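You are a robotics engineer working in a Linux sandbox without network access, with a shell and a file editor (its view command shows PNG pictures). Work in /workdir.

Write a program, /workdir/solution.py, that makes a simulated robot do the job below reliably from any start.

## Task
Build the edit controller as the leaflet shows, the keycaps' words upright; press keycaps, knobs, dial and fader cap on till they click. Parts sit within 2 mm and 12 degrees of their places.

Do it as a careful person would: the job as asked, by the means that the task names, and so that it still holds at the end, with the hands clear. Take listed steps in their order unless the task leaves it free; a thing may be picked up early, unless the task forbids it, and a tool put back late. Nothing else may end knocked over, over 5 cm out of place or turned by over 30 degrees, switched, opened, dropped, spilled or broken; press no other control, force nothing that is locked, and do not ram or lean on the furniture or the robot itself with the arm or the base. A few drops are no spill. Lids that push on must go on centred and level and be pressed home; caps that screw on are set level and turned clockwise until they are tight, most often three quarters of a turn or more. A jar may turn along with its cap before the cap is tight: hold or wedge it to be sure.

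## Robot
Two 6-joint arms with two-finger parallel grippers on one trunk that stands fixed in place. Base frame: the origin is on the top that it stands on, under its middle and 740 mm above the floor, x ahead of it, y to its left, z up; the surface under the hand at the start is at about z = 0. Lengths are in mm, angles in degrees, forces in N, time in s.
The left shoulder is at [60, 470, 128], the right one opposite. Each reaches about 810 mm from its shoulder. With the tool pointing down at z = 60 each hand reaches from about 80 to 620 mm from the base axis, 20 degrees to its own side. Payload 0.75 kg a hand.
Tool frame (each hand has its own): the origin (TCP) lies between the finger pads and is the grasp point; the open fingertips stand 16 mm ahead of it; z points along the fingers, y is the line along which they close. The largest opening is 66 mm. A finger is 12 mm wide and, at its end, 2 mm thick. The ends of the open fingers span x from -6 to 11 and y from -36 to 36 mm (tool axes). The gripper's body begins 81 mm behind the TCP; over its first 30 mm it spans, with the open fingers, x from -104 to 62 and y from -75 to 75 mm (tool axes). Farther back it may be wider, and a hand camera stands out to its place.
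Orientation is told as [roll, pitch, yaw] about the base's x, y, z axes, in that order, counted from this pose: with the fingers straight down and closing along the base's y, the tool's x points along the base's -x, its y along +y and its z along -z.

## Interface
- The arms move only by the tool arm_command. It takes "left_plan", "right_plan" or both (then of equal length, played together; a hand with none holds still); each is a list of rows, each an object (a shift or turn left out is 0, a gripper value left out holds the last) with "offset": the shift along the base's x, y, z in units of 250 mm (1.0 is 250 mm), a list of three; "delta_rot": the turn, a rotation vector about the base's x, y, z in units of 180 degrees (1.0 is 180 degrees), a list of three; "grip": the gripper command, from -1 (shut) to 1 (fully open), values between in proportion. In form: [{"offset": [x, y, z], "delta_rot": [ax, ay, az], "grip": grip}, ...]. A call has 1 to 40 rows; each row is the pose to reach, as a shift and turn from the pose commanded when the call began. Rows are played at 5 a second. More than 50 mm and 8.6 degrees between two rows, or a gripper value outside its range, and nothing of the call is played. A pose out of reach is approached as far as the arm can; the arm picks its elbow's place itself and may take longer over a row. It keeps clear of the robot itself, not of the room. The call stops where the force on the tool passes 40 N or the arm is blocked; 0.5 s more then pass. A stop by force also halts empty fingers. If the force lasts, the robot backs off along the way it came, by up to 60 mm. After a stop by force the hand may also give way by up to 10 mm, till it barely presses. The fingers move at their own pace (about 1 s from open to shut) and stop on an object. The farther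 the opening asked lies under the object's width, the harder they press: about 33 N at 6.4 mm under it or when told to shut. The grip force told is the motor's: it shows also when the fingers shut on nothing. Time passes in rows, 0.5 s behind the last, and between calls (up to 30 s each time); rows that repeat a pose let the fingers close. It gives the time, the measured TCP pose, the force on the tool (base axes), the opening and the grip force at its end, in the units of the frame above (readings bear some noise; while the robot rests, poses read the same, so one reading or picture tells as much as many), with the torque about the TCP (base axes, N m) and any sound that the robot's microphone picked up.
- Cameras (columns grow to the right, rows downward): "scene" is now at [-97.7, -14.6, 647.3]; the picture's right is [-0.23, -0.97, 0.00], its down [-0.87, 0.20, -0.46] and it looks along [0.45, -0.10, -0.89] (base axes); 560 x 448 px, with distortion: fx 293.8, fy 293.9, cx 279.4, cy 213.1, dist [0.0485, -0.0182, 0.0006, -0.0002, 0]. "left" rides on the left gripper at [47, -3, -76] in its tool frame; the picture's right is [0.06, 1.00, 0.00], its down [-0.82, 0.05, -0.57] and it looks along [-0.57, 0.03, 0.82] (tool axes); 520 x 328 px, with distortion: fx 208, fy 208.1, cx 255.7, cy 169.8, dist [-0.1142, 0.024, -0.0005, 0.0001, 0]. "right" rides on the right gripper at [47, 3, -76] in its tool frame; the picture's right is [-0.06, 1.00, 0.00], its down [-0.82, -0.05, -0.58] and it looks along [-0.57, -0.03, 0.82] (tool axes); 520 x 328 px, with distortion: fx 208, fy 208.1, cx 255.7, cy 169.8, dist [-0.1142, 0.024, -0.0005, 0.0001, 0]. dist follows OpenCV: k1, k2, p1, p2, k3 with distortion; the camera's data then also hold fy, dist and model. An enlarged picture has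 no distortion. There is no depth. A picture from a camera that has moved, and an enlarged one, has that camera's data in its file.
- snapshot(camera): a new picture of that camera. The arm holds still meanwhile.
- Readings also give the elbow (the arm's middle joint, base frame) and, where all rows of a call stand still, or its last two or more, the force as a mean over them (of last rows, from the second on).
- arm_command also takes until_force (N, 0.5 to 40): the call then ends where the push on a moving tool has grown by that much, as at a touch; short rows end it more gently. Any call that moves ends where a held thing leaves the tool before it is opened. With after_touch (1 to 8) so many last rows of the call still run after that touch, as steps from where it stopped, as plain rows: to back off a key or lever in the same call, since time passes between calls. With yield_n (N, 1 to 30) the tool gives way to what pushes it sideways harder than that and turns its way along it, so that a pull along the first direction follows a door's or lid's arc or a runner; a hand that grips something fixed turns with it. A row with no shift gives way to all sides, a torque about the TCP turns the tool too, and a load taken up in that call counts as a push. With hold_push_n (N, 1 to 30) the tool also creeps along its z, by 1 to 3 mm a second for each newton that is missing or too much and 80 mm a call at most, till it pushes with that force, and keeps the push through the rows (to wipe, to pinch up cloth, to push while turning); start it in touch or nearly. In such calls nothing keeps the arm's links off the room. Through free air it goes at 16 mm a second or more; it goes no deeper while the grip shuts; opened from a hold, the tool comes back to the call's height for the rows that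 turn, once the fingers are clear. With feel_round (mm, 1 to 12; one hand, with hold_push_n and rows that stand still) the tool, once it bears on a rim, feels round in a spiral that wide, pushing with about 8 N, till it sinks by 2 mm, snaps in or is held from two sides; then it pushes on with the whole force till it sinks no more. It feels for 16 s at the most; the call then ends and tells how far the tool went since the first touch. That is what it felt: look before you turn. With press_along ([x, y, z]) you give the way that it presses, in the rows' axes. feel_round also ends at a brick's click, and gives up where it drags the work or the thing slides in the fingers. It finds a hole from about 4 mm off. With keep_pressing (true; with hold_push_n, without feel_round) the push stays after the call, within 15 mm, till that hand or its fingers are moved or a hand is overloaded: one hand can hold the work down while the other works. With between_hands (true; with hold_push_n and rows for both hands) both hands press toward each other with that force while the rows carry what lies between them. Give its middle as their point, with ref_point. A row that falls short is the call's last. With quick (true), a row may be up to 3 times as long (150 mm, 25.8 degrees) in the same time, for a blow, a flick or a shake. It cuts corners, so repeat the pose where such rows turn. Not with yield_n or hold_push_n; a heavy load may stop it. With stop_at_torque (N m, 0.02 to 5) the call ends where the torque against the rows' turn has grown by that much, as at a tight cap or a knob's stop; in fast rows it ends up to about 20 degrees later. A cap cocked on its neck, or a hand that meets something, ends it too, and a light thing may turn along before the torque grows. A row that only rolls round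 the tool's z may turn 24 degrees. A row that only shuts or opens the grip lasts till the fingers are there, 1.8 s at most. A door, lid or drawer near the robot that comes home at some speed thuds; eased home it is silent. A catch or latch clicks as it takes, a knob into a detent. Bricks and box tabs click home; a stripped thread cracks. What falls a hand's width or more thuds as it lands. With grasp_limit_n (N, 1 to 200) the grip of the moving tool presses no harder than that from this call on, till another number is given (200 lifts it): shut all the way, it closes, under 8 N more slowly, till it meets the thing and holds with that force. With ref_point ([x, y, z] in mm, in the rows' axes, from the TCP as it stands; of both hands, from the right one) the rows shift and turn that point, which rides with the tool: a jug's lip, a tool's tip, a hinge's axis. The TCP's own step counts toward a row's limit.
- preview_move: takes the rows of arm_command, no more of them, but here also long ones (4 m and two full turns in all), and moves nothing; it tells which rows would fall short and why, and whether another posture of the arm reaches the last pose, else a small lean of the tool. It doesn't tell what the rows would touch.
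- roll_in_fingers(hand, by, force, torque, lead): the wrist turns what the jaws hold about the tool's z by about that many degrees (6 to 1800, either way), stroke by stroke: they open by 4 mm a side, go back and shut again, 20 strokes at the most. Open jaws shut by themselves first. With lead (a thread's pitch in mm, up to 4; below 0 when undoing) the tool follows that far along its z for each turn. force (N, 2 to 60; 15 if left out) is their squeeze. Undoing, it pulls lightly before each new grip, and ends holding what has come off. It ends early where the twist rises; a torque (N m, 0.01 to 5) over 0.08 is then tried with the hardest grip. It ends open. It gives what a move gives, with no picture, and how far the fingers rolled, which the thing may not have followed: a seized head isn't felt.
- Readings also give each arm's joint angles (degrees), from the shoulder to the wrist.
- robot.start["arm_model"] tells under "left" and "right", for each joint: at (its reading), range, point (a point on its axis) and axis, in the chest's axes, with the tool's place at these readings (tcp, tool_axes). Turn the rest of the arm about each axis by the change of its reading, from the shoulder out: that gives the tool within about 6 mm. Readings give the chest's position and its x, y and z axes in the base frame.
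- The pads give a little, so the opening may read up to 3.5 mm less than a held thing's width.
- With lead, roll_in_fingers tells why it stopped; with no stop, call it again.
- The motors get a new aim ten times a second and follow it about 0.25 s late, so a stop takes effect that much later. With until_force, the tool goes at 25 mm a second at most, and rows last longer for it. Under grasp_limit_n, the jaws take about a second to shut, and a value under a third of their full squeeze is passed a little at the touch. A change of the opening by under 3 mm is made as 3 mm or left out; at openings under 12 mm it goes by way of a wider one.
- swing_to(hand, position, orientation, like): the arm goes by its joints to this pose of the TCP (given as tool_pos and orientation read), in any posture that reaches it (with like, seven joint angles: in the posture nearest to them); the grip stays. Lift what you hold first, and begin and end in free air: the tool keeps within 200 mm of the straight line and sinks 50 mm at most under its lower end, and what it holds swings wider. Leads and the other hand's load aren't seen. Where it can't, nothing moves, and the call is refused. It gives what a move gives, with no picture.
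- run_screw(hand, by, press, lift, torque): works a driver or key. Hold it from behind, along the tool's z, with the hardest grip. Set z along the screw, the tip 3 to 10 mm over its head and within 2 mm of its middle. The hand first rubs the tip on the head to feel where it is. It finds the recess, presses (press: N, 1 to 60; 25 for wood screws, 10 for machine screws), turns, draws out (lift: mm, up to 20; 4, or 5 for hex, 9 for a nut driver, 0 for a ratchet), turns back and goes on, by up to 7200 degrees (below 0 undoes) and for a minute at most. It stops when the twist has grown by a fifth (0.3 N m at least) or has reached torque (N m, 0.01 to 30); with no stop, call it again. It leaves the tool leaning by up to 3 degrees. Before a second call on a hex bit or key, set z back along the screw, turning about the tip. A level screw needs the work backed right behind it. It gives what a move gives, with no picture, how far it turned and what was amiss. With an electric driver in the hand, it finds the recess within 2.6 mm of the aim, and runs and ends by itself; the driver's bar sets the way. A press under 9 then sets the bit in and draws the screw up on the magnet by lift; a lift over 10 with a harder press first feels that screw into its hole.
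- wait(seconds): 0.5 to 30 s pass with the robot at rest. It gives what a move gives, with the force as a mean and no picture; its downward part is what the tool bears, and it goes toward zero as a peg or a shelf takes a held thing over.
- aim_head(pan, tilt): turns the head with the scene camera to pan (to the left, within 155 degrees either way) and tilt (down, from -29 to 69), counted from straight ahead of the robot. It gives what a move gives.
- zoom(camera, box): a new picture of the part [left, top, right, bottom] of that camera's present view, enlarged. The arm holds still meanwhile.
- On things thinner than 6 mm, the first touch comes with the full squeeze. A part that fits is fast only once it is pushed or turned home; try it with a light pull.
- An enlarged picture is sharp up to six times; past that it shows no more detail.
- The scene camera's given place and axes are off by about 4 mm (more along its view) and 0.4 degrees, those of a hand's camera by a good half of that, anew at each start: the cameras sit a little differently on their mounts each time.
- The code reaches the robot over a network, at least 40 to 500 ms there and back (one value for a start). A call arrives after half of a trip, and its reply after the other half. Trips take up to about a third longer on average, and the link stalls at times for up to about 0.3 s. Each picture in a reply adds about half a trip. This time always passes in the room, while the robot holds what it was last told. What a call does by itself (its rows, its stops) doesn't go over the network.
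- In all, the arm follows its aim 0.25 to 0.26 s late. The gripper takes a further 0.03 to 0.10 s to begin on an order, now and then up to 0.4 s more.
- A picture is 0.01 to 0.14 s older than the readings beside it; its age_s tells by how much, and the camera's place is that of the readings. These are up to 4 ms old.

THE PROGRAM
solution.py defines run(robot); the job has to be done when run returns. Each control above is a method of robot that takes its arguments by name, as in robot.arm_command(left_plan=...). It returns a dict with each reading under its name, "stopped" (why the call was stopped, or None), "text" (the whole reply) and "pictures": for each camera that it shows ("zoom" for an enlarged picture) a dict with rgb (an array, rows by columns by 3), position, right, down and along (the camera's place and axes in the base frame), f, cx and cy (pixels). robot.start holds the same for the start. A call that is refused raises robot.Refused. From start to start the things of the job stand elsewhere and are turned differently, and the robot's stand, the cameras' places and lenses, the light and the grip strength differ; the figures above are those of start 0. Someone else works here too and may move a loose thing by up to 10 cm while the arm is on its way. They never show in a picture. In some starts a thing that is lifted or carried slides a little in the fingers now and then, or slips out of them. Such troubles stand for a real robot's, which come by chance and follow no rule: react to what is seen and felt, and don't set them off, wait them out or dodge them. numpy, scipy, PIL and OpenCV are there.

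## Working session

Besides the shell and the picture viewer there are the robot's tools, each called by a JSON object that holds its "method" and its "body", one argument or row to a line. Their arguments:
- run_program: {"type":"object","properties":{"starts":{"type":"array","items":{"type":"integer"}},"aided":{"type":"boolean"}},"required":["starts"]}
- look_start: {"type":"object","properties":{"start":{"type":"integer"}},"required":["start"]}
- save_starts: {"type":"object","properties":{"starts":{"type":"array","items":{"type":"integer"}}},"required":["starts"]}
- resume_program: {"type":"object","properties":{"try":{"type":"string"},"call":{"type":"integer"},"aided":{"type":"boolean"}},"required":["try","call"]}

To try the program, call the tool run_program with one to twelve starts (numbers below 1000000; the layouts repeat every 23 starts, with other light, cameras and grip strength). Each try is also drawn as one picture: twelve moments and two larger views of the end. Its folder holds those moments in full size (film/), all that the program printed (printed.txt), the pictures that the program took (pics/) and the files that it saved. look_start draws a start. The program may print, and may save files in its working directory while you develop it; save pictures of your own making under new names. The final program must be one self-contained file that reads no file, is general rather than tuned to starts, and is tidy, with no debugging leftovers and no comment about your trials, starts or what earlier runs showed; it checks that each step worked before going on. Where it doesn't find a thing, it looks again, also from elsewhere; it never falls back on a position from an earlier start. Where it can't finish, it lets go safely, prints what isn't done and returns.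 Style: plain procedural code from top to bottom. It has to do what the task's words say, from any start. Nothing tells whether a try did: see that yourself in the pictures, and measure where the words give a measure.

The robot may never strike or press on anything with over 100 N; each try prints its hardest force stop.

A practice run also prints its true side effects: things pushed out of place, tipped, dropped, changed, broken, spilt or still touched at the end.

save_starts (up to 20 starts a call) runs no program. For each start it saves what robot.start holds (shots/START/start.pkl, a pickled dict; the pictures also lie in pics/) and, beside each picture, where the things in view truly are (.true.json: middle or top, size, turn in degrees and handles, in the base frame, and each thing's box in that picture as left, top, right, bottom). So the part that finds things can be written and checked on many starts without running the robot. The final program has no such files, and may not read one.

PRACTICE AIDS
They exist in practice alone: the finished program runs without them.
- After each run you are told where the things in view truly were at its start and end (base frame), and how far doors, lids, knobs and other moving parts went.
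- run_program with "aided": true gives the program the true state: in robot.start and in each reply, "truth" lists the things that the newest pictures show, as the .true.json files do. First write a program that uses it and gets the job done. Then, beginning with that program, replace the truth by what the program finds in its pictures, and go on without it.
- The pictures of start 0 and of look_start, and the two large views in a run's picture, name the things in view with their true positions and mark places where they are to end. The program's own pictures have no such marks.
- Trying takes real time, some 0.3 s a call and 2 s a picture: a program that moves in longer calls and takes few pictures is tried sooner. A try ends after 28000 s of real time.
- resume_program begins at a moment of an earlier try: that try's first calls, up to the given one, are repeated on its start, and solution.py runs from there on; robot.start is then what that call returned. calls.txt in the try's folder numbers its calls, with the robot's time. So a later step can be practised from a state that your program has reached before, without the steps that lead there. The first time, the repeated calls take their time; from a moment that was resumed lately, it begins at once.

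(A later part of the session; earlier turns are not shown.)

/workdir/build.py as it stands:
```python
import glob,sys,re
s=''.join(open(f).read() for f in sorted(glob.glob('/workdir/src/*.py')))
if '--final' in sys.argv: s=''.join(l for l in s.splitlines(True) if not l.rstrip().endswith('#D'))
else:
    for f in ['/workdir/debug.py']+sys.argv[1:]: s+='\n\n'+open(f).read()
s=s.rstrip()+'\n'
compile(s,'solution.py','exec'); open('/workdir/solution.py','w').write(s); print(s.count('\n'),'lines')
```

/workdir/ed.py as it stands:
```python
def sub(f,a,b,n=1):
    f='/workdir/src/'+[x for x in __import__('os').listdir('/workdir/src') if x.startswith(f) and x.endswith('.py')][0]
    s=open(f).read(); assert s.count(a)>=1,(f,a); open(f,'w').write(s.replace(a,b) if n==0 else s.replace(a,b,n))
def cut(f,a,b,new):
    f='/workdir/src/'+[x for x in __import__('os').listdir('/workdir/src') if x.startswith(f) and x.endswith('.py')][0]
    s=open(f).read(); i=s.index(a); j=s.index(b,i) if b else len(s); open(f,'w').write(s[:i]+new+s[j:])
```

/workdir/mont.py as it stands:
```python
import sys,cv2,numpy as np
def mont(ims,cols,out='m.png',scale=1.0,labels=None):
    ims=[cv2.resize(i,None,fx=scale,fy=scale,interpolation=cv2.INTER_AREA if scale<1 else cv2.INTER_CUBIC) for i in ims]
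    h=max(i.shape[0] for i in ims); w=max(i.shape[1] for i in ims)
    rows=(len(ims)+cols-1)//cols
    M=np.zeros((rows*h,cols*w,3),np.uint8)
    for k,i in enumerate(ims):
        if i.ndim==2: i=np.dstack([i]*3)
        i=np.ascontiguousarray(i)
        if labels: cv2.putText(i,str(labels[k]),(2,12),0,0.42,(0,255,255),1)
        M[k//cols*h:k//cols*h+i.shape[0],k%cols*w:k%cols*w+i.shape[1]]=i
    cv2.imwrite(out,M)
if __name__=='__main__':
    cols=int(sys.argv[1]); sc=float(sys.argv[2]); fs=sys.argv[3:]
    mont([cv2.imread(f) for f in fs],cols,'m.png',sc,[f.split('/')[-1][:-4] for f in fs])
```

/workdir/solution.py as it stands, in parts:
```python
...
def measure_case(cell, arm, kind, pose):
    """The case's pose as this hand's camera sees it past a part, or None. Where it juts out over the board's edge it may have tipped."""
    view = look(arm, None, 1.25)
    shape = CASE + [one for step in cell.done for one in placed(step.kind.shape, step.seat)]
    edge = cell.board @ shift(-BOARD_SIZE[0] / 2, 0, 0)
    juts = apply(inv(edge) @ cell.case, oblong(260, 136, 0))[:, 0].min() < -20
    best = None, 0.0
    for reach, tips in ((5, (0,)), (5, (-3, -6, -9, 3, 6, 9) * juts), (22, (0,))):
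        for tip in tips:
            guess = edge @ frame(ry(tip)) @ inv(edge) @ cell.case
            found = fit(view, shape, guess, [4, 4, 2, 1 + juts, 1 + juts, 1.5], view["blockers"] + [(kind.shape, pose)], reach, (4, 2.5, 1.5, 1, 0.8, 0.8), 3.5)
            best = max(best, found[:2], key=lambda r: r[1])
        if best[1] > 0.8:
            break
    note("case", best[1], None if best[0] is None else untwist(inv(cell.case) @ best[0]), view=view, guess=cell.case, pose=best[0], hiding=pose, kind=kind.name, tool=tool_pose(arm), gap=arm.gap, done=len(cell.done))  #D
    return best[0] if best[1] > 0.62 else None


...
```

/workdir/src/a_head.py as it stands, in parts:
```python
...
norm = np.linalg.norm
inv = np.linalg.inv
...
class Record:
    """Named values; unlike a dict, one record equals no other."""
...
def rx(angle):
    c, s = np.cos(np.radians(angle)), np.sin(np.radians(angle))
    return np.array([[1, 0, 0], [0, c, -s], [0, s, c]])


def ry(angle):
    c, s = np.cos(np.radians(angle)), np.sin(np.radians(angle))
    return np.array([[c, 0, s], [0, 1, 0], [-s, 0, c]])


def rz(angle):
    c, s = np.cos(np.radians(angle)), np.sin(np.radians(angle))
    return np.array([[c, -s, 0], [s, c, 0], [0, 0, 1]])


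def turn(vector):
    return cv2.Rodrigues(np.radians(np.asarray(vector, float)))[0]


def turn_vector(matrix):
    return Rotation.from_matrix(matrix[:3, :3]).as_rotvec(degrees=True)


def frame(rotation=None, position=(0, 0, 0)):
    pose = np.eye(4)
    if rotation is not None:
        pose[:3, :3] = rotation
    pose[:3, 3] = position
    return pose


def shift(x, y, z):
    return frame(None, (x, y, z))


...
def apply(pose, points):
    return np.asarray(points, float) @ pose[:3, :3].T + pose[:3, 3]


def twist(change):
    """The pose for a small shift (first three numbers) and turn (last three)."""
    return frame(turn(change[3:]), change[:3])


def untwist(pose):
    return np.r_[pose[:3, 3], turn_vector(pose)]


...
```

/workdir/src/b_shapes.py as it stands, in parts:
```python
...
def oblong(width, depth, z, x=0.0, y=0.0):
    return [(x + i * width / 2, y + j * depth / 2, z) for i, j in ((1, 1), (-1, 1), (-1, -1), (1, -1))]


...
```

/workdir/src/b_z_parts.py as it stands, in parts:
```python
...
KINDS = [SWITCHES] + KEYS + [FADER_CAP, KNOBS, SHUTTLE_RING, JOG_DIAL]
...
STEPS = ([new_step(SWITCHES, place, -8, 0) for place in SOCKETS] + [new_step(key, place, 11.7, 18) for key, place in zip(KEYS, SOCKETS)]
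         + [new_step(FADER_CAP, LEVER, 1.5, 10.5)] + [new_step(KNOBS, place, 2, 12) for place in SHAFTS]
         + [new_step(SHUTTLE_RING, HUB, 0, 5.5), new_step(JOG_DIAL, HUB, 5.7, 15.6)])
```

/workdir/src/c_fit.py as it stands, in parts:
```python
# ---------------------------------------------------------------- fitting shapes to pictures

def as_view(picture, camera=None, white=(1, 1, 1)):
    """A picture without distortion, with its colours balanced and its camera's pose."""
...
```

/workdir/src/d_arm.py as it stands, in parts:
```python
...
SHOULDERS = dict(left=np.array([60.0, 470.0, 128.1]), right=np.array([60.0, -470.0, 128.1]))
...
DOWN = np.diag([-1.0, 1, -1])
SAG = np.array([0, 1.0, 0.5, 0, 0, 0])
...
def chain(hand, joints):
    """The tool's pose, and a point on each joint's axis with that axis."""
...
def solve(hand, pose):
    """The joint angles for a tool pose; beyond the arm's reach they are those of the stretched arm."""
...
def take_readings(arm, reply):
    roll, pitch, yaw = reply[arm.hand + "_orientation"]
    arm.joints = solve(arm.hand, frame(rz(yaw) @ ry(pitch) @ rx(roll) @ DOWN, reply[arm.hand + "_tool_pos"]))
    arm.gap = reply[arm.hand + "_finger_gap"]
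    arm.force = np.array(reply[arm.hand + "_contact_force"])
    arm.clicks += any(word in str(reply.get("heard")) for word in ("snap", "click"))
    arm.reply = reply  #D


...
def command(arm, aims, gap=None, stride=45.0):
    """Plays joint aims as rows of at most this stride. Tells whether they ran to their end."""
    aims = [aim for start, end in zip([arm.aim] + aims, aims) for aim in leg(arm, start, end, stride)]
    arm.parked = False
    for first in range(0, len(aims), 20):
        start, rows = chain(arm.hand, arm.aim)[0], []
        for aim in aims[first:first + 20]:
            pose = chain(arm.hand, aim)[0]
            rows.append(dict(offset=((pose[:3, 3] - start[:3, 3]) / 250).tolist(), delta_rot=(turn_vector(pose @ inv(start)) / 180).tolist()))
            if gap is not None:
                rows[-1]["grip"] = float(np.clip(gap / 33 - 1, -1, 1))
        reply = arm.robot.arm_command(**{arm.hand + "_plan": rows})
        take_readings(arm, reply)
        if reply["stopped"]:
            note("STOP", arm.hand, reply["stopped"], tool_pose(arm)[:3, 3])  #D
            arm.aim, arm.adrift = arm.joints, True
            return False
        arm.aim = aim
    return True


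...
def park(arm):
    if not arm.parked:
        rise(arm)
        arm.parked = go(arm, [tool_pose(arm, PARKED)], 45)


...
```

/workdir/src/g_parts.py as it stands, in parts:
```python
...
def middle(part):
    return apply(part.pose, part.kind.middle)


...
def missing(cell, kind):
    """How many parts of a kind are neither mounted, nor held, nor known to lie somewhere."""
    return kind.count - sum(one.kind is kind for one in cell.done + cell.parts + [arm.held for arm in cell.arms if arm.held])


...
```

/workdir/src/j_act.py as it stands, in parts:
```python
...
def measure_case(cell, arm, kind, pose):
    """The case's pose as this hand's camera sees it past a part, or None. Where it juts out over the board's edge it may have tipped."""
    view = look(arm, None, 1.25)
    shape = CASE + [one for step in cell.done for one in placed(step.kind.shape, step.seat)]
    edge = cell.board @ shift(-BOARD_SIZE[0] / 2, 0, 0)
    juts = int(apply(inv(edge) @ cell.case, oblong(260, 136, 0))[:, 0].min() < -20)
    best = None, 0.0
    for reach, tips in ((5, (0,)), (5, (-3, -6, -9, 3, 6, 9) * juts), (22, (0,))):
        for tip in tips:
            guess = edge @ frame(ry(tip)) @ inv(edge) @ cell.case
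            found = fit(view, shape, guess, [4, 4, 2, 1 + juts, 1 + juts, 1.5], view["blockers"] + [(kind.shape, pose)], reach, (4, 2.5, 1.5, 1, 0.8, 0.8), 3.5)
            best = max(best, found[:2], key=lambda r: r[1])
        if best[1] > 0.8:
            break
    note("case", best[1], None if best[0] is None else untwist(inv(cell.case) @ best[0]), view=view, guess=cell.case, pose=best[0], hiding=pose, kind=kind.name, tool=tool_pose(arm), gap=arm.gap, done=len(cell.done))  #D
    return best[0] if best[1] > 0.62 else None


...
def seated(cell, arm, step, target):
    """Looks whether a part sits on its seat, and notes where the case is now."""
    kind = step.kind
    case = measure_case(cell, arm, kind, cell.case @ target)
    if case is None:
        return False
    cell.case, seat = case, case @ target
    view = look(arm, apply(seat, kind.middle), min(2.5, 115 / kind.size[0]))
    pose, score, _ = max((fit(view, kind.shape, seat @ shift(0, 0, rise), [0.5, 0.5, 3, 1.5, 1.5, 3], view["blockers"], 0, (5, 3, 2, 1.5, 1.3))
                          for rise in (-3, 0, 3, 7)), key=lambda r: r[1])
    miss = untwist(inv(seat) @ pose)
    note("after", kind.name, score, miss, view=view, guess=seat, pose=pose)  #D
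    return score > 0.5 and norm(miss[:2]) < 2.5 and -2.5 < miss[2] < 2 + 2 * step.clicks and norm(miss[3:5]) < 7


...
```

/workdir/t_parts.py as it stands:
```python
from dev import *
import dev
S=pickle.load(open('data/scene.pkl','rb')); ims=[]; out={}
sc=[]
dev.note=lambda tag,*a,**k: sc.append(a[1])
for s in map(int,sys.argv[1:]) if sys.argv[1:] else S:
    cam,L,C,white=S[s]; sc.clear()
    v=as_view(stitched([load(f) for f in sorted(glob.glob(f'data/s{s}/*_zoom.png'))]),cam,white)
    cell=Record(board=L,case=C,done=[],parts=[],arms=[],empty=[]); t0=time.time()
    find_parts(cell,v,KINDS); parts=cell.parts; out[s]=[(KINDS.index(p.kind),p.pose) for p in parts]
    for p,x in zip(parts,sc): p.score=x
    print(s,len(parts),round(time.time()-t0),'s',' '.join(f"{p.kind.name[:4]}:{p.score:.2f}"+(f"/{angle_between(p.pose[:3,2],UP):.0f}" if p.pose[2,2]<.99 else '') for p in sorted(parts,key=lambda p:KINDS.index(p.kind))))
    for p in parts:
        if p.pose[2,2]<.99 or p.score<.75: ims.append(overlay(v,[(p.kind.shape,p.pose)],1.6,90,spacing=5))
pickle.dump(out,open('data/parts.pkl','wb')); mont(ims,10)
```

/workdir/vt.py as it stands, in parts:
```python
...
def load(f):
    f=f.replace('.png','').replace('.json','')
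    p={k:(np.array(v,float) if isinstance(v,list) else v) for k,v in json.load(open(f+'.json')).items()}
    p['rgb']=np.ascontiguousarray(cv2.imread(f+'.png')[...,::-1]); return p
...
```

{"method": "run_program", "body": {
  "starts": [0,4,12,14,21,8,10,19]
}}

```text
start 0: the program crashed; ended at 90 s after 74 calls; force stops 0; side effects: ec switch2 is still touched; ec switch2 does not stay where it was left; picture: runs/017_start0/film.png
truly, at the start (base frame, mm): controller case middle [275.0, -50.0, 37.0], turned -90.0 degrees; key switch middle [150.0, 149.0, 9.0], turned 146.0 degrees; key switch middle [251.0, 252.0, 28.0], turned -30.0 degrees; key switch middle [198.0, 230.0, 28.0], turned 87.0 degrees; key switch middle [278.0, 152.0, 28.0], turned 41.0 degrees; key switch middle [250.0, 218.0, 28.0], turned -79.0 degrees; key switch middle [239.0, 149.0, 28.0], turned -160.0 degrees; shuttle ring middle [350.0, -250.0, 21.0], turned -90.0 degrees; keycap middle [291.0, -316.0, 22.0], turned -100.0 degrees; keycap middle [235.0, -299.0, 22.0], turned 94.0 degrees; keycap middle [247.0, -341.0, 22.0], turned -18.0 degrees; keycap middle [168.0, -359.0, 12.0], turned -14.0 degrees; keycap middle [273.0, -235.0, 22.0], turned -82.0 degrees; keycap middle [182.0, -284.0, 17.0], turned 122.0 degrees; jog dial middle [342.0, -340.0, 25.0], turned -90.0 degrees; encoder knob middle [170.0, -26.0, 11.0], turned -92.0 degrees
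truly, at the end (base frame, mm): controller case middle [275.0, -50.0, 37.0], turned -90.0 degrees; key switch middle [150.0, 149.0, 9.0], turned 146.0 degrees; key switch middle [251.0, 252.0, 28.0], turned -30.0 degrees; key switch middle [302.0, 48.0, 70.0], turned 90.0 degrees; key switch middle [278.0, 152.0, 28.0], turned 41.0 degrees; key switch middle [250.0, 218.0, 28.0], turned -79.0 degrees; key switch middle [239.0, 149.0, 28.0], turned -160.0 degrees; shuttle ring middle [350.0, -250.0, 21.0], turned -90.0 degrees; keycap middle [291.0, -316.0, 22.0], turned -100.0 degrees; keycap middle [235.0, -299.0, 22.0], turned 94.0 degrees; keycap middle [247.0, -341.0, 22.0], turned -18.0 degrees; keycap middle [168.0, -359.0, 12.0], turned -14.0 degrees; keycap middle [273.0, -235.0, 22.0], turned -82.0 degrees; keycap middle [182.0, -284.0, 17.0], turned 122.0 degrees; jog dial middle [342.0, -340.0, 25.0], turned -90.0 degrees; encoder knob middle [170.0, -26.0, 11.0], turned -92.0 degrees
Traceback (most recent call last):
  File "solution.py", line 1537, in run
    if not work_on(cell, tried[-1]):
           ~~~~~~~^^^^^^^^^^^^^^^^^
  File "solution.py", line 1513, in work_on
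    if set_down(cell, arm, move.release, move.rest) if move.release is not None else mount(cell, arm, step):
                                                                                     ~~~~~^^^^^^^^^^^^^^^^^
  File "solution.py", line 1439, in mount
    if cost > 70 or not set_on(cell, arm, step, target):
                        ~~~~~~^^^^^^^^^^^^^^^^^^^^^^^^^
  File "solution.py", line 1376, in set_on
    case = measure_case(cell, arm, kind, tool_pose(arm) @ arm.hold)
  File "solution.py", line 1358, in measure_case
    for reach, tips in ((5, (0,)), (5, (-3, -6, -9, 3, 6, 9) * juts), (22, (0,))):
                                       ~~~~~~~~~~~~~~~~~~~~~~^~~~~~
TypeError: can't multiply sequence by non-int of type 'numpy.bool'

start 4: the program crashed; ended at 137 s after 91 calls; force stops 0; side effects: ec switch5 is still touched; picture: runs/017_start4/film.png
truly, at the start (base frame, mm): controller case middle [219.0, -38.0, 37.0], turned 126.0 degrees; key switch middle [228.0, 156.0, 28.0], turned -46.0 degrees; key switch middle [219.0, 220.0, 28.0], turned -128.0 degrees; key switch middle [215.0, 255.0, 28.0], turned -86.0 degrees; key switch middle [273.0, 135.0, 28.0], turned -75.0 degrees; key switch middle [131.0, 154.0, 9.0], turned 21.0 degrees; key switch middle [283.0, 227.0, 28.0], turned -134.0 degrees; shuttle ring middle [350.0, -250.0, 21.0], turned -90.0 degrees; keycap middle [243.0, -312.0, 22.0], turned 27.0 degrees; keycap middle [231.0, -219.0, 22.0], turned 168.0 degrees; keycap middle [273.0, -355.0, 22.0], turned -85.0 degrees; keycap middle [215.0, -355.0, 22.0], turned -104.0 degrees; keycap middle [273.0, -235.0, 22.0], turned -82.0 degrees; keycap middle [202.0, -263.0, 22.0], turned -140.0 degrees;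 jog dial middle [320.0, -350.0, 25.0], turned -171.0 degrees; encoder knob middle [282.0, 185.0, 24.0], turned -59.0 degrees
truly, at the end (base frame, mm): controller case middle [219.0, -38.0, 37.0], turned 126.0 degrees; key switch middle [228.0, 156.0, 28.0], turned -46.0 degrees; key switch middle [219.0, 220.0, 28.0], turned -128.0 degrees; key switch middle [215.0, 255.0, 28.0], turned -86.0 degrees; key switch middle [273.0, 135.0, 28.0], turned -75.0 degrees; key switch middle [131.0, 154.0, 9.0], turned 21.0 degrees; key switch middle [255.0, -135.0, 74.0], turned -144.0 degrees; shuttle ring middle [350.0, -250.0, 21.0], turned -90.0 degrees; keycap middle [243.0, -312.0, 22.0], turned 27.0 degrees; keycap middle [231.0, -219.0, 22.0], turned 168.0 degrees; keycap middle [273.0, -355.0, 22.0], turned -85.0 degrees; keycap middle [215.0, -355.0, 22.0], turned -104.0 degrees; keycap middle [273.0, -235.0, 22.0], turned -82.0 degrees; keycap middle [202.0, -263.0, 22.0], turned -139.0 degrees; jog dial middle [320.0, -350.0, 25.0], turned -171.0 degrees; encoder knob middle [282.0, 185.0, 24.0], turned -59.0 degrees
Traceback (most recent call last):
  File "solution.py", line 1537, in run
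    if not work_on(cell, tried[-1]):
           ~~~~~~~^^^^^^^^^^^^^^^^^
  File "solution.py", line 1513, in work_on
    if set_down(cell, arm, move.release, move.rest) if move.release is not None else mount(cell, arm, step):
                                                                                     ~~~~~^^^^^^^^^^^^^^^^^
  File "solution.py", line 1439, in mount
    if cost > 70 or not set_on(cell, arm, step, target):
                        ~~~~~~^^^^^^^^^^^^^^^^^^^^^^^^^
  File "solution.py", line 1376, in set_on
    case = measure_case(cell, arm, kind, tool_pose(arm) @ arm.hold)
  File "solution.py", line 1358, in measure_case
    for reach, tips in ((5, (0,)), (5, (-3, -6, -9, 3, 6, 9) * juts), (22, (0,))):
                                       ~~~~~~~~~~~~~~~~~~~~~~^~~~~~
TypeError: can't multiply sequence by non-int of type 'numpy.bool'

start 12: the program crashed; ended at 122 s after 91 calls; force stops 0; side effects: ec switch4 is still touched; picture: runs/017_start12/film.png
truly, at the start (base frame, mm): controller case middle [275.0, -50.0, 37.0], turned -90.0 degrees; key switch middle [155.0, 174.0, 9.0], turned 179.0 degrees; key switch middle [215.0, 195.0, 28.0], turned -102.0 degrees; key switch middle [226.0, 268.0, 28.0], turned -70.0 degrees; key switch middle [226.0, 156.0, 28.0], turned -117.0 degrees; key switch middle [293.0, 184.0, 28.0], turned 74.0 degrees; key switch middle [158.0, -46.0, 9.0], turned -102.0 degrees; shuttle ring middle [334.0, -260.0, 21.0], turned 179.0 degrees; keycap middle [294.0, -319.0, 22.0], turned 28.0 degrees; keycap middle [226.0, -215.0, 22.0], turned 7.0 degrees; keycap middle [293.0, -367.0, 22.0], turned -58.0 degrees; keycap middle [194.0, -338.0, 22.0], turned -165.0 degrees; keycap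 middle [273.0, -235.0, 22.0], turned -82.0 degrees; keycap middle [215.0, -295.0, 22.0], turned -94.0 degrees; jog dial middle [342.0, -340.0, 25.0], turned -90.0 degrees; encoder knob middle [270.0, 143.0, 24.0], turned -118.0 degrees
truly, at the end (base frame, mm): controller case middle [275.0, -50.0, 37.0], turned -90.0 degrees; key switch middle [155.0, 174.0, 9.0], turned 179.0 degrees; key switch middle [215.0, 195.0, 28.0], turned -102.0 degrees; key switch middle [234.0, 238.0, 28.0], turned -70.0 degrees; key switch middle [226.0, 156.0, 28.0], turned -117.0 degrees; key switch middle [303.0, 49.0, 70.0], turned 0.0 degrees; key switch middle [158.0, -46.0, 9.0], turned -102.0 degrees; shuttle ring middle [334.0, -260.0, 21.0], turned 179.0 degrees; keycap middle [294.0, -319.0, 22.0], turned 28.0 degrees; keycap middle [226.0, -215.0, 22.0], turned 7.0 degrees; keycap middle [293.0, -367.0, 22.0], turned -58.0 degrees; keycap middle [194.0, -338.0, 22.0], turned -165.0 degrees; keycap middle [273.0, -235.0, 22.0], turned -82.0 degrees; keycap middle [215.0, -295.0, 22.0], turned -94.0 degrees; jog dial middle [342.0, -340.0, 25.0], turned -90.0 degrees; encoder knob middle [270.0, 143.0, 24.0], turned -118.0 degrees
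Traceback (most recent call last):
  File "solution.py", line 1537, in run
    if not work_on(cell, tried[-1]):
           ~~~~~~~^^^^^^^^^^^^^^^^^
  File "solution.py", line 1513, in work_on
    if set_down(cell, arm, move.release, move.rest) if move.release is not None else mount(cell, arm, step):
                                                                                     ~~~~~^^^^^^^^^^^^^^^^^
  File "solution.py", line 1439, in mount
    if cost > 70 or not set_on(cell, arm, step, target):
                        ~~~~~~^^^^^^^^^^^^^^^^^^^^^^^^^
  File "solution.py", line 1376, in set_on
    case = measure_case(cell, arm, kind, tool_pose(arm) @ arm.hold)
  File "solution.py", line 1358, in measure_case
    for reach, tips in ((5, (0,)), (5, (-3, -6, -9, 3, 6, 9) * juts), (22, (0,))):
                                       ~~~~~~~~~~~~~~~~~~~~~~^~~~~~
TypeError: can't multiply sequence by non-int of type 'numpy.bool'

start 14: the program crashed; ended at 116 s after 76 calls; force stops 0; side effects: ec switch5 is still touched; picture: runs/017_start14/film.png
truly, at the start (base frame, mm): controller case middle [179.0, -58.0, 32.0], turned -93.0 degrees; key switch middle [150.0, 133.0, 9.0], turned 93.0 degrees; key switch middle [218.0, 176.0, 28.0], turned -29.0 degrees; key switch middle [245.0, 257.0, 28.0], turned -77.0 degrees; key switch middle [342.0, -111.0, 28.0], turned -75.0 degrees; key switch middle [262.0, 200.0, 28.0], turned 138.0 degrees; key switch middle [302.0, 245.0, 28.0], turned -153.0 degrees; shuttle ring middle [350.0, -250.0, 21.0], turned -90.0 degrees; keycap middle [332.0, -162.0, 22.0], turned -164.0 degrees; keycap middle [306.0, -47.0, 22.0], turned 104.0 degrees; keycap middle [217.0, -241.0, 22.0], turned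 94.0 degrees; keycap middle [280.0, -300.0, 22.0], turned -136.0 degrees; keycap middle [273.0, -235.0, 22.0], turned -82.0 degrees; keycap middle [192.0, -327.0, 22.0], turned -13.0 degrees; jog dial middle [342.0, -340.0, 25.0], turned -90.0 degrees; encoder knob middle [318.0, 112.0, 24.0], turned 139.0 degrees
truly, at the end (base frame, mm): controller case middle [179.0, -58.0, 32.0], turned -93.0 degrees; key switch middle [150.0, 133.0, 9.0], turned 93.0 degrees; key switch middle [218.0, 176.0, 28.0], turned -29.0 degrees; key switch middle [245.0, 257.0, 28.0], turned -77.0 degrees; key switch middle [342.0, -111.0, 28.0], turned -75.0 degrees; key switch middle [262.0, 200.0, 28.0], turned 138.0 degrees; key switch middle [203.0, 38.0, 73.0], turned 177.0 degrees; shuttle ring middle [350.0, -250.0, 21.0], turned -90.0 degrees; keycap middle [332.0, -162.0, 22.0], turned -164.0 degrees; keycap middle [306.0, -47.0, 22.0], turned 104.0 degrees; keycap middle [217.0, -241.0, 22.0], turned 94.0 degrees; keycap middle [280.0, -300.0, 22.0], turned -136.0 degrees; keycap middle [273.0, -235.0, 22.0], turned -82.0 degrees; keycap middle [192.0, -327.0, 22.0], turned -13.0 degrees; jog dial middle [342.0, -340.0, 25.0], turned -90.0 degrees; encoder knob middle [318.0, 112.0, 24.0], turned 139.0 degrees
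Traceback (most recent call last):
  File "solution.py", line 1537, in run
    if not work_on(cell, tried[-1]):
           ~~~~~~~^^^^^^^^^^^^^^^^^
  File "solution.py", line 1513, in work_on
    if set_down(cell, arm, move.release, move.rest) if move.release is not None else mount(cell, arm, step):
                                                                                     ~~~~~^^^^^^^^^^^^^^^^^
  File "solution.py", line 1439, in mount
    if cost > 70 or not set_on(cell, arm, step, target):
                        ~~~~~~^^^^^^^^^^^^^^^^^^^^^^^^^
  File "solution.py", line 1376, in set_on
    case = measure_case(cell, arm, kind, tool_pose(arm) @ arm.hold)
  File "solution.py", line 1358, in measure_case
    for reach, tips in ((5, (0,)), (5, (-3, -6, -9, 3, 6, 9) * juts), (22, (0,))):
                                       ~~~~~~~~~~~~~~~~~~~~~~^~~~~~
TypeError: can't multiply sequence by non-int of type 'numpy.bool'

start 21: the program crashed; ended at 83 s after 76 calls; force stops 0; side effects: ec switch3 is still touched; picture: runs/017_start21/film.png
truly, at the start (base frame, mm): controller case middle [266.0, 19.0, 35.0], turned -179.0 degrees; key switch middle [175.0, 239.0, 13.0], turned 163.0 degrees; key switch middle [212.0, 170.0, 28.0], turned 95.0 degrees; key switch middle [215.0, 255.0, 28.0], turned -86.0 degrees; key switch middle [273.0, 135.0, 28.0], turned -75.0 degrees; key switch middle [341.0, 158.0, 28.0], turned -104.0 degrees; key switch middle [286.0, 173.0, 28.0], turned 161.0 degrees; shuttle ring middle [350.0, -250.0, 21.0], turned -90.0 degrees; keycap middle [242.0, -299.0, 22.0], turned 19.0 degrees; keycap middle [172.0, -221.0, 12.0], turned -2.0 degrees; keycap middle [340.0, -134.0, 22.0], turned -87.0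 degrees; keycap middle [165.0, -157.0, 12.0], turned -78.0 degrees; keycap middle [246.0, -81.0, 22.0], turned -58.0 degrees; keycap middle [267.0, -209.0, 22.0], turned 147.0 degrees; jog dial middle [338.0, -358.0, 25.0], turned -14.0 degrees; encoder knob middle [316.0, -177.0, 24.0], turned 82.0 degrees
truly, at the end (base frame, mm): controller case middle [266.0, 19.0, 35.0], turned -179.0 degrees; key switch middle [175.0, 239.0, 13.0], turned 163.0 degrees; key switch middle [212.0, 170.0, 28.0], turned 95.0 degrees; key switch middle [215.0, 255.0, 28.0], turned -86.0 degrees; key switch middle [366.0, -2.0, 65.0], turned -89.0 degrees; key switch middle [341.0, 158.0, 28.0], turned -104.0 degrees; key switch middle [286.0, 173.0, 28.0], turned 161.0 degrees; shuttle ring middle [350.0, -250.0, 21.0], turned -90.0 degrees; keycap middle [242.0, -299.0, 22.0], turned 20.0 degrees; keycap middle [172.0, -221.0, 12.0], turned -2.0 degrees; keycap middle [340.0, -134.0, 22.0], turned -87.0 degrees; keycap middle [165.0, -157.0, 12.0], turned -78.0 degrees; keycap middle [246.0, -81.0, 22.0], turned -58.0 degrees; keycap middle [267.0, -209.0, 22.0], turned 147.0 degrees; jog dial middle [338.0, -358.0, 25.0], turned -13.0 degrees; encoder knob middle [316.0, -177.0, 24.0], turned 82.0 degrees
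Traceback (most recent call last):
  File "solution.py", line 1537, in run
    if not work_on(cell, tried[-1]):
           ~~~~~~~^^^^^^^^^^^^^^^^^
  File "solution.py", line 1513, in work_on
    if set_down(cell, arm, move.release, move.rest) if move.release is not None else mount(cell, arm, step):
                                                                                     ~~~~~^^^^^^^^^^^^^^^^^
  File "solution.py", line 1439, in mount
    if cost > 70 or not set_on(cell, arm, step, target):
                        ~~~~~~^^^^^^^^^^^^^^^^^^^^^^^^^
  File "solution.py", line 1376, in set_on
    case = measure_case(cell, arm, kind, tool_pose(arm) @ arm.hold)
  File "solution.py", line 1358, in measure_case
    for reach, tips in ((5, (0,)), (5, (-3, -6, -9, 3, 6, 9) * juts), (22, (0,))):
                                       ~~~~~~~~~~~~~~~~~~~~~~^~~~~~
TypeError: can't multiply sequence by non-int of type 'numpy.bool'

start 8: the program crashed; ended at 101 s after 74 calls; force stops 0; side effects: ec switch5 is still touched; ec switch5 does not stay where it was left; picture: runs/017_start8/film.png
truly, at the start (base frame, mm): controller case middle [249.0, -67.0, 37.0], turned -90.0 degrees; key switch middle [280.0, 265.0, 28.0], turned 175.0 degrees; key switch middle [282.0, 199.0, 28.0], turned 133.0 degrees; key switch middle [206.0, 100.0, 28.0], turned 32.0 degrees; key switch middle [343.0, -130.0, 28.0], turned -176.0 degrees; key switch middle [313.0, 138.0, 28.0], turned 4.0 degrees; key switch middle [211.0, 194.0, 28.0], turned -138.0 degrees; shuttle ring middle [350.0, -250.0, 21.0], turned -90.0 degrees; keycap middle [282.0, -312.0, 22.0], turned -114.0 degrees; keycap middle [224.0, -359.0, 22.0], turned 3.0 degrees; keycap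 middle [273.0, -355.0, 22.0], turned -85.0 degrees; keycap middle [171.0, -348.0, 12.0], turned 86.0 degrees; keycap middle [273.0, -235.0, 22.0], turned -82.0 degrees; keycap middle [195.0, -311.0, 22.0], turned -169.0 degrees; jog dial middle [338.0, -356.0, 25.0], turned 26.0 degrees; encoder knob middle [349.0, 139.0, 24.0], turned -23.0 degrees
truly, at the end (base frame, mm): controller case middle [249.0, -67.0, 37.0], turned -90.0 degrees; key switch middle [280.0, 265.0, 28.0], turned 175.0 degrees; key switch middle [282.0, 199.0, 28.0], turned 133.0 degrees; key switch middle [206.0, 100.0, 28.0], turned 32.0 degrees; key switch middle [343.0, -130.0, 28.0], turned -177.0 degrees; key switch middle [313.0, 138.0, 28.0], turned 4.0 degrees; key switch middle [278.0, 32.0, 71.0], turned -180.0 degrees; shuttle ring middle [350.0, -250.0, 21.0], turned -90.0 degrees; keycap middle [282.0, -312.0, 22.0], turned -114.0 degrees; keycap middle [224.0, -359.0, 22.0], turned 2.0 degrees; keycap middle [273.0, -355.0, 22.0], turned -85.0 degrees; keycap middle [171.0, -348.0, 12.0], turned 86.0 degrees; keycap middle [273.0, -235.0, 22.0], turned -82.0 degrees; keycap middle [195.0, -311.0, 22.0], turned -169.0 degrees; jog dial middle [338.0, -356.0, 25.0], turned 26.0 degrees; encoder knob middle [349.0, 139.0, 24.0], turned -23.0 degrees
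Traceback (most recent call last):
  File "solution.py", line 1537, in run
    if not work_on(cell, tried[-1]):
           ~~~~~~~^^^^^^^^^^^^^^^^^
  File "solution.py", line 1513, in work_on
    if set_down(cell, arm, move.release, move.rest) if move.release is not None else mount(cell, arm, step):
                                                                                     ~~~~~^^^^^^^^^^^^^^^^^
  File "solution.py", line 1439, in mount
    if cost > 70 or not set_on(cell, arm, step, target):
                        ~~~~~~^^^^^^^^^^^^^^^^^^^^^^^^^
  File "solution.py", line 1376, in set_on
    case = measure_case(cell, arm, kind, tool_pose(arm) @ arm.hold)
  File "solution.py", line 1358, in measure_case
    for reach, tips in ((5, (0,)), (5, (-3, -6, -9, 3, 6, 9) * juts), (22, (0,))):
                                       ~~~~~~~~~~~~~~~~~~~~~~^~~~~~
TypeError: can't multiply sequence by non-int of type 'numpy.bool'

start 10: the program crashed; ended at 99 s after 74 calls; force stops 0; side effects: ec switch4 is still touched; picture: runs/017_start10/film.png
truly, at the start (base frame, mm): controller case middle [275.0, -50.0, 37.0], turned -90.0 degrees; key switch middle [241.0, 180.0, 28.0], turned 42.0 degrees; key switch middle [153.0, 60.0, 9.0], turned 126.0 degrees; key switch middle [215.0, 255.0, 28.0], turned -86.0 degrees; key switch middle [148.0, 202.0, 9.0], turned -93.0 degrees; key switch middle [281.0, 206.0, 28.0], turned -52.0 degrees; key switch middle [273.0, 255.0, 28.0], turned -80.0 degrees; shuttle ring middle [342.0, -243.0, 21.0], turned 28.0 degrees; keycap middle [273.0, -295.0, 22.0], turned -99.0 degrees; keycap middle [169.0, -221.0, 7.0], turned -85.0 degrees; keycap middle [273.0, -355.0, 22.0], turned -85.0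 degrees; keycap middle [213.0, -343.0, 22.0], turned 22.0 degrees; keycap middle [273.0, -235.0, 22.0], turned -82.0 degrees; keycap middle [159.0, -261.0, 7.0], turned -9.0 degrees; jog dial middle [342.0, -340.0, 25.0], turned -90.0 degrees; encoder knob middle [335.0, 135.0, 24.0], turned -90.0 degrees
truly, at the end (base frame, mm): controller case middle [275.0, -50.0, 37.0], turned -90.0 degrees; key switch middle [241.0, 180.0, 28.0], turned 42.0 degrees; key switch middle [153.0, 60.0, 9.0], turned 126.0 degrees; key switch middle [215.0, 255.0, 28.0], turned -86.0 degrees; key switch middle [148.0, 202.0, 9.0], turned -93.0 degrees; key switch middle [301.0, 49.0, 71.0], turned -90.0 degrees; key switch middle [273.0, 255.0, 28.0], turned -80.0 degrees; shuttle ring middle [342.0, -243.0, 21.0], turned 29.0 degrees; keycap middle [273.0, -295.0, 22.0], turned -99.0 degrees; keycap middle [169.0, -221.0, 7.0], turned -85.0 degrees; keycap middle [273.0, -355.0, 22.0], turned -85.0 degrees; keycap middle [213.0, -343.0, 22.0], turned 22.0 degrees; keycap middle [273.0, -235.0, 22.0], turned -82.0 degrees; keycap middle [159.0, -261.0, 7.0], turned -9.0 degrees; jog dial middle [342.0, -340.0, 25.0], turned -90.0 degrees; encoder knob middle [335.0, 135.0, 24.0], turned -90.0 degrees
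Traceback (most recent call last):
  File "solution.py", line 1537, in run
    if not work_on(cell, tried[-1]):
           ~~~~~~~^^^^^^^^^^^^^^^^^
  File "solution.py", line 1513, in work_on
    if set_down(cell, arm, move.release, move.rest) if move.release is not None else mount(cell, arm, step):
                                                                                     ~~~~~^^^^^^^^^^^^^^^^^
  File "solution.py", line 1439, in mount
    if cost > 70 or not set_on(cell, arm, step, target):
                        ~~~~~~^^^^^^^^^^^^^^^^^^^^^^^^^
  File "solution.py", line 1376, in set_on
    case = measure_case(cell, arm, kind, tool_pose(arm) @ arm.hold)
  File "solution.py", line 1358, in measure_case
    for reach, tips in ((5, (0,)), (5, (-3, -6, -9, 3, 6, 9) * juts), (22, (0,))):
                                       ~~~~~~~~~~~~~~~~~~~~~~^~~~~~
TypeError: can't multiply sequence by non-int of type 'numpy.bool'

start 19: the program crashed; ended at 145 s after 89 calls; force stops 0; side effects: ec switch2 is still touched; picture: runs/017_start19/film.png
truly, at the start (base frame, mm): controller case middle [237.0, -41.0, 37.0], turned 137.0 degrees; key switch middle [153.0, 197.0, 9.0], turned 69.0 degrees; key switch middle [232.0, 122.0, 28.0], turned -141.0 degrees; key switch middle [220.0, 267.0, 28.0], turned 127.0 degrees; key switch middle [272.0, 151.0, 28.0], turned -6.0 degrees; key switch middle [273.0, 195.0, 28.0], turned -96.0 degrees; key switch middle [291.0, 255.0, 28.0], turned 22.0 degrees; shuttle ring middle [350.0, -250.0, 21.0], turned -90.0 degrees; keycap middle [273.0, -295.0, 22.0], turned -99.0 degrees; keycap middle [215.0, -235.0, 22.0], turned -78.0 degrees; keycap middle [273.0, -355.0, 22.0], turned -85.0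 degrees; keycap middle [196.0, -355.0, 22.0], turned 63.0 degrees; keycap middle [273.0, -235.0, 22.0], turned -82.0 degrees; keycap middle [215.0, -295.0, 22.0], turned -94.0 degrees; jog dial middle [342.0, -340.0, 25.0], turned -90.0 degrees; encoder knob middle [236.0, 192.0, 24.0], turned 31.0 degrees
truly, at the end (base frame, mm): controller case middle [237.0, -41.0, 37.0], turned 137.0 degrees; key switch middle [153.0, 197.0, 9.0], turned 69.0 degrees; key switch middle [232.0, 122.0, 28.0], turned -141.0 degrees; key switch middle [293.0, -125.0, 72.0], turned 46.0 degrees; key switch middle [272.0, 151.0, 28.0], turned -6.0 degrees; key switch middle [273.0, 195.0, 28.0], turned -96.0 degrees; key switch middle [291.0, 255.0, 28.0], turned 22.0 degrees; shuttle ring middle [350.0, -250.0, 21.0], turned -90.0 degrees; keycap middle [273.0, -295.0, 22.0], turned -99.0 degrees; keycap middle [215.0, -235.0, 22.0], turned -78.0 degrees; keycap middle [273.0, -355.0, 22.0], turned -85.0 degrees; keycap middle [196.0, -355.0, 22.0], turned 63.0 degrees; keycap middle [273.0, -235.0, 22.0], turned -82.0 degrees; keycap middle [215.0, -295.0, 22.0], turned -94.0 degrees; jog dial middle [342.0, -340.0, 25.0], turned -90.0 degrees; encoder knob middle [236.0, 192.0, 24.0], turned 31.0 degrees
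Traceback (most recent call last):
  File "solution.py", line 1537, in run
    if not work_on(cell, tried[-1]):
           ~~~~~~~^^^^^^^^^^^^^^^^^
  File "solution.py", line 1513, in work_on
    if set_down(cell, arm, move.release, move.rest) if move.release is not None else mount(cell, arm, step):
                                                                                     ~~~~~^^^^^^^^^^^^^^^^^
  File "solution.py", line 1439, in mount
    if cost > 70 or not set_on(cell, arm, step, target):
                        ~~~~~~^^^^^^^^^^^^^^^^^^^^^^^^^
  File "solution.py", line 1376, in set_on
    case = measure_case(cell, arm, kind, tool_pose(arm) @ arm.hold)
  File "solution.py", line 1358, in measure_case
    for reach, tips in ((5, (0,)), (5, (-3, -6, -9, 3, 6, 9) * juts), (22, (0,))):
                                       ~~~~~~~~~~~~~~~~~~~~~~^~~~~~
TypeError: can't multiply sequence by non-int of type 'numpy.bool'
```

```bash
cd /workdir; python3 - <<'E'
from ed import *
sub('j','juts = apply(inv(edge) @ cell.case, oblong(260, 136, 0))[:, 0].min() < -20','juts = int(apply(inv(edge) @ cell.case, oblong(260, 136, 0))[:, 0].min() < -20)')
E
cat >> debug.py <<'E'
_run=run
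def run(robot):
    try: _run(robot)
    except Exception as e:
        import traceback; OUT.write('99999 0s CRASH '+traceback.format_exc()); OUT.flush(); raise SystemExit('CRASH '+repr(e)[:100])
E
cat > t_mock.py <<'E'
# kinematic mock with random faults: only finds crashes
import dev,traceback,collections
from dev import *
S=pickle.load(open('data/scene.pkl','rb')); PARTS=pickle.load(open('data/parts.pkl','rb'))
class Mock:
    class Refused(Exception): pass
    def __init__(s,n):
        s.start=pickle.load(open(f'shots/{n}/start.pkl','rb')); s.r=dict(s.start); s.cmd={}; s.n=0; s.shut={}
        for h in SHOULDERS:
            ro,p,y=s.r[h+'_orientation']; s.cmd[h]=chain(h,solve(h,frame(rz(y)@ry(p)@rx(ro)@DOWN,s.r[h+'_tool_pos']))-SAG)[0]
    def rep(s,h,stop=None):
        T=chain(h,solve(h,s.cmd[h])+SAG)[0]; s.r=dict(s.r,stopped=stop,heard='snap' if rng.random()<.15 else None)
        s.r[h+'_tool_pos']=T[:3,3]; s.r[h+'_orientation']=Rotation.from_matrix(T[:3,:3]@DOWN).as_euler('xyz',degrees=True); return s.r
    def arm_command(s,**k):
        s.n+=1; (key,rows),=k.items(); h=key[:-5]; a=T0=s.cmd[h]; assert 0<len(rows)<=40
        for r in rows:
            b=frame(turn(np.array(r['delta_rot'])*180)@T0[:3,:3],T0[:3,3]+250*np.array(r['offset']))
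            assert np.isfinite(b).all() and norm((a-b)[:3,3])<50 and norm(turn_vector(inv(a)@b))<8.6; a=b
            if 'grip' in r:
                arm=[x for x in CELL[0].arms if x.hand==h][0]; g=(r['grip']+1)*33
                s.r[h+'_finger_gap']=g if g>0 else arm.width-1 if rng.random()>P else 0
        if s.r[h+'_finger_gap']<40 and rng.random()<P/15: s.r[h+'_finger_gap']=0
        s.cmd[h]=a
        if rng.random()<P/15: s.cmd[h]=chain(h,solve(h,a)+SAG)[0]; return s.rep(h,'force')
        return s.rep(h)
    def swing_to(s,hand,position,orientation):
        ro,p,y=orientation; s.cmd[hand]=frame(rz(y)@ry(p)@rx(ro)@DOWN,position); return s.rep(hand)
    def aim_head(s,**k): return s.r
    def zoom(s,camera,box): return dict(pictures=dict(zoom=dict(s.start['pictures'][camera],f=400)))
def ffit(view,shape,guess,*a,**k): return guess@twist(rng.normal(0,.3,6)),(.9 if rng.random()>P*2 else .3),np.eye(6)*.01
def fparts(cell,view,kinds):
    for k,pose in PARTS[N]:
        k=KINDS[k]
        if k in kinds and missing(cell,k)>0 and rng.random()>P and not any(norm((p.pose-pose)[:3,3])<15 for p in cell.parts):
            if rng.random()<P/3: pose=cell.case@shift(rng.uniform(-100,0),rng.uniform(-50,50),0)
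            cell.parts.append(Record(kind=k,pose=pose,known=rng.random()>.2,looks=[],seen_close=False))
def fview(cell):
    CELL[:]=[cell]
    for arm in cell.arms: park(arm)
    cell.board,cell.case=S[N][1],S[N][2]; return None if rng.random()<P else as_view(cell.robot.start['pictures']['scene'])
dev.fit,dev.find_parts,dev.head_view=ffit,fparts,fview
dev.calibrate=lambda c,a:True; dev.read_faces=lambda v,k,p:(p,rng.random()>P,.8); dev.locate=lambda *a:(None,0); dev.leads=lambda *a:[]
dev.watched=lambda r:r; dev.heard=lambda a:''; dev.wide_picture=lambda r:0
C=collections.Counter(); dev.note=lambda t,*a,**k:C.update([t]); CELL=[]
for seed in range(int(sys.argv[1]),int(sys.argv[2])):
    rng=np.random.default_rng(seed); N=list(PARTS)[seed%len(PARTS)]; P=(0,.08,.2)[seed%3]; t0=time.time(); C.clear()
    try: run(Mock(N))
    except Exception: traceback.print_exc(limit=-3)
    print(seed,N,P,round(time.time()-t0),{k:v for k,v in C.items() if k.isupper() or k=='search'},flush=True)
E
python3 t_parts.py >/dev/null; (timeout 400 python3 t_mock.py 0 5 > /tmp/a.txt 2>&1 &  timeout 400 python3 t_mock.py 5 10 >/tmp/b.txt 2>&1; wait); cut -c1-220 /tmp/a.txt /tmp/b.txt
```

```text
Not mounted: switch, switch, switch, switch, switch, IN keycap, MARK keycap, OUT keycap, BACK keycap, STOP keycap, PLAY keycap, fader cap, knob, knob, shuttle ring, jog dial
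0 0 0 4 {'MOVE': 32, 'CREEP': 288, 'TROUBLE': 31, 'END': 1}
Not mounted: switch, switch, switch, switch, switch, switch, IN keycap, MARK keycap, OUT keycap, BACK keycap, STOP keycap, PLAY keycap, fader cap, knob, knob, shuttle ring, jog dial
1 3 0.08 3 {'MOVE': 16, 'CREEP': 64, 'STOP': 2, 'SHORT': 1, 'TROUBLE': 5, 'MISSED': 4, 'END': 1}
Not mounted: switch, switch, switch, switch, switch, switch, IN keycap, MARK keycap, OUT keycap, BACK keycap, STOP keycap, PLAY keycap, fader cap, knob, knob, shuttle ring, jog dial
2 7 0.2 2 {'MOVE': 16, 'CREEP': 82, 'MISSED': 6, 'STOP': 2, 'TROUBLE': 5, 'SHORT': 1, 'DROPPED': 1, 'END': 1}
Not mounted: switch, switch, switch, IN keycap, MARK keycap, OUT keycap, BACK keycap, STOP keycap, PLAY keycap, fader cap, knob, knob, shuttle ring, jog dial
3 8 0 3 {'MOVE': 31, 'CREEP': 279, 'TROUBLE': 28, 'END': 1}
Not mounted: switch, switch, switch, switch, switch, switch, IN keycap, MARK keycap, OUT keycap, BACK keycap, STOP keycap, PLAY keycap, fader cap, knob, knob, shuttle ring, jog dial
4 10 0.08 3 {'MOVE': 29, 'CREEP': 156, 'TROUBLE': 13, 'STOP': 3, 'SHORT': 3, 'MISSED': 8, 'END': 1}
Not mounted: switch, switch, switch, switch, switch, switch, IN keycap, MARK keycap, OUT keycap, BACK keycap, STOP keycap, PLAY keycap, fader cap, knob, knob, shuttle ring, jog dial
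5 14 0.2 3 {'MOVE': 21, 'CREEP': 121, 'STOP': 2, 'SHORT': 1, 'MISSED': 5, 'TROUBLE': 7, 'DROPPED': 1, 'UNFIT': 1, 'PUT ASIDE': 1, 'END': 1}
Not mounted: switch, switch, switch, switch, IN keycap, MARK keycap, OUT keycap, BACK keycap, STOP keycap, PLAY keycap, fader cap, knob, knob, shuttle ring, jog dial
6 15 0 5 {'MOVE': 38, 'CREEP': 288, 'TROUBLE': 28, 'UNFIT': 1, 'END': 1}
Not mounted: switch, switch, switch, switch, switch, switch, IN keycap, MARK keycap, OUT keycap, BACK keycap, STOP keycap, PLAY keycap, fader cap, knob, knob, shuttle ring, jog dial
7 16 0.08 2 {'MOVE': 17, 'CREEP': 122, 'TROUBLE': 11, 'MISSED': 1, 'END': 1}
Not mounted: switch, switch, switch, switch, switch, switch, IN keycap, MARK keycap, OUT keycap, BACK keycap, STOP keycap, PLAY keycap, fader cap, knob, knob, shuttle ring, jog dial
8 18 0.2 79 {'MOVE': 21, 'CREEP': 79, 'TROUBLE': 4, 'MISSED': 10, 'STOP': 2, 'SHORT': 1, 'END': 1}
Not mounted: switch, switch, switch, switch, switch, switch, IN keycap, MARK keycap, OUT keycap, BACK keycap, STOP keycap, PLAY keycap, fader cap, knob, knob, shuttle ring, jog dial
9 21 0 2 {'MOVE': 16, 'CREEP': 141, 'TROUBLE': 16, 'END': 1}
```

```bash
cd /workdir; python3 - <<'E'
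from ed import *
sub('j','for rise in (-3, 0, 3, 7)','for higher in (0, -3, 3, 7)')
sub('j','seat @ shift(0, 0, rise)','seat @ shift(0, 0, higher)')
E
sed -i "s/if k.isupper() or/if k.isupper() and k!='CREEP' or/; s/P=(0,.08,.2)/P=(0,.03,.08)/" t_mock.py
(timeout 500 python3 t_mock.py 0 6 > /tmp/a.txt 2>&1 &  timeout 500 python3 t_mock.py 6 12 >/tmp/b.txt 2>&1; wait); grep -hv "^All\|^Not" /tmp/a.txt /tmp/b.txt | cut -c1-200;  grep -c "^All" /tmp/a.txt /tmp/b.txt; python3 build.py
```

```text
0 0 0 4 {'MOVE': 24, 'UNFIT': 1, 'TROUBLE': 1, 'END': 1}
1 3 0.03 5 {'MOVE': 32, 'TROUBLE': 2, 'MISSED': 1, 'search': 1, 'DROPPED': 1, 'END': 1}
2 7 0.08 5 {'MOVE': 31, 'DROPPED': 2, 'TROUBLE': 5, 'STOP': 1, 'SHORT': 1, 'PUT ASIDE': 1, 'search': 2, 'MISSED': 2, 'END': 1}
3 8 0 3 {'MOVE': 21, 'END': 1}
4 10 0.03 5 {'MOVE': 27, 'END': 1}
6 15 0 4 {'MOVE': 24, 'UNFIT': 1, 'TROUBLE': 1, 'END': 1}
7 16 0.03 4 {'MOVE': 21, 'STOP': 1, 'SHORT': 1, 'MISSED': 1, 'END': 1}
8 18 0.08 4 {'MOVE': 30, 'MISSED': 5, 'TROUBLE': 1, 'DROPPED': 1, 'END': 1}
9 21 0 3 {'MOVE': 19, 'END': 1}
10 0 0.03 4 {'MOVE': 28, 'TROUBLE': 2, 'STOP': 1, 'MISSED': 1, 'END': 1}
11 3 0.08 4 {'MOVE': 28, 'MISSED': 3, 'search': 2, 'STOP': 1, 'SHORT': 1, 'TROUBLE': 1, 'END': 1}
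/tmp/a.txt:5
/tmp/b.txt:6
1572 lines
```

```bash
cd /workdir; cat > /tmp/p.py <<'E'
import re
s=open('/workdir/t_mock.py').read()
s=s.replace("for seed in range","""_plan=dev.plan
def tplan(cell,parts,step,few):
    t=time.time(); m=_plan(cell,parts,step,few)
    if time.time()-t>3: print('slow plan',round(time.time()-t),parts[0].kind.name,len(parts),middle(parts[0]),parts[0].pose[2,2],apply(inv(cell.case),middle(parts[0])),untwist(cell.case),STEPS.index(step),m and m.cost,flush=True)
    return m
dev.plan=tplan
for seed in range""")
open('/workdir/t_mock.py','w').write(s)
E
python3 /tmp/p.py; timeout 200 python3 t_mock.py 5 6 | cut -c1-200
```

```text
slow plan 112 BACK keycap 1 [ 273.35 -296.03   22.1 ] 0.9999780335324955 [235.09 111.95 -46.43] [168.85 -53.41  35.31  16.8  -14.92 -93.25] 9 None
```

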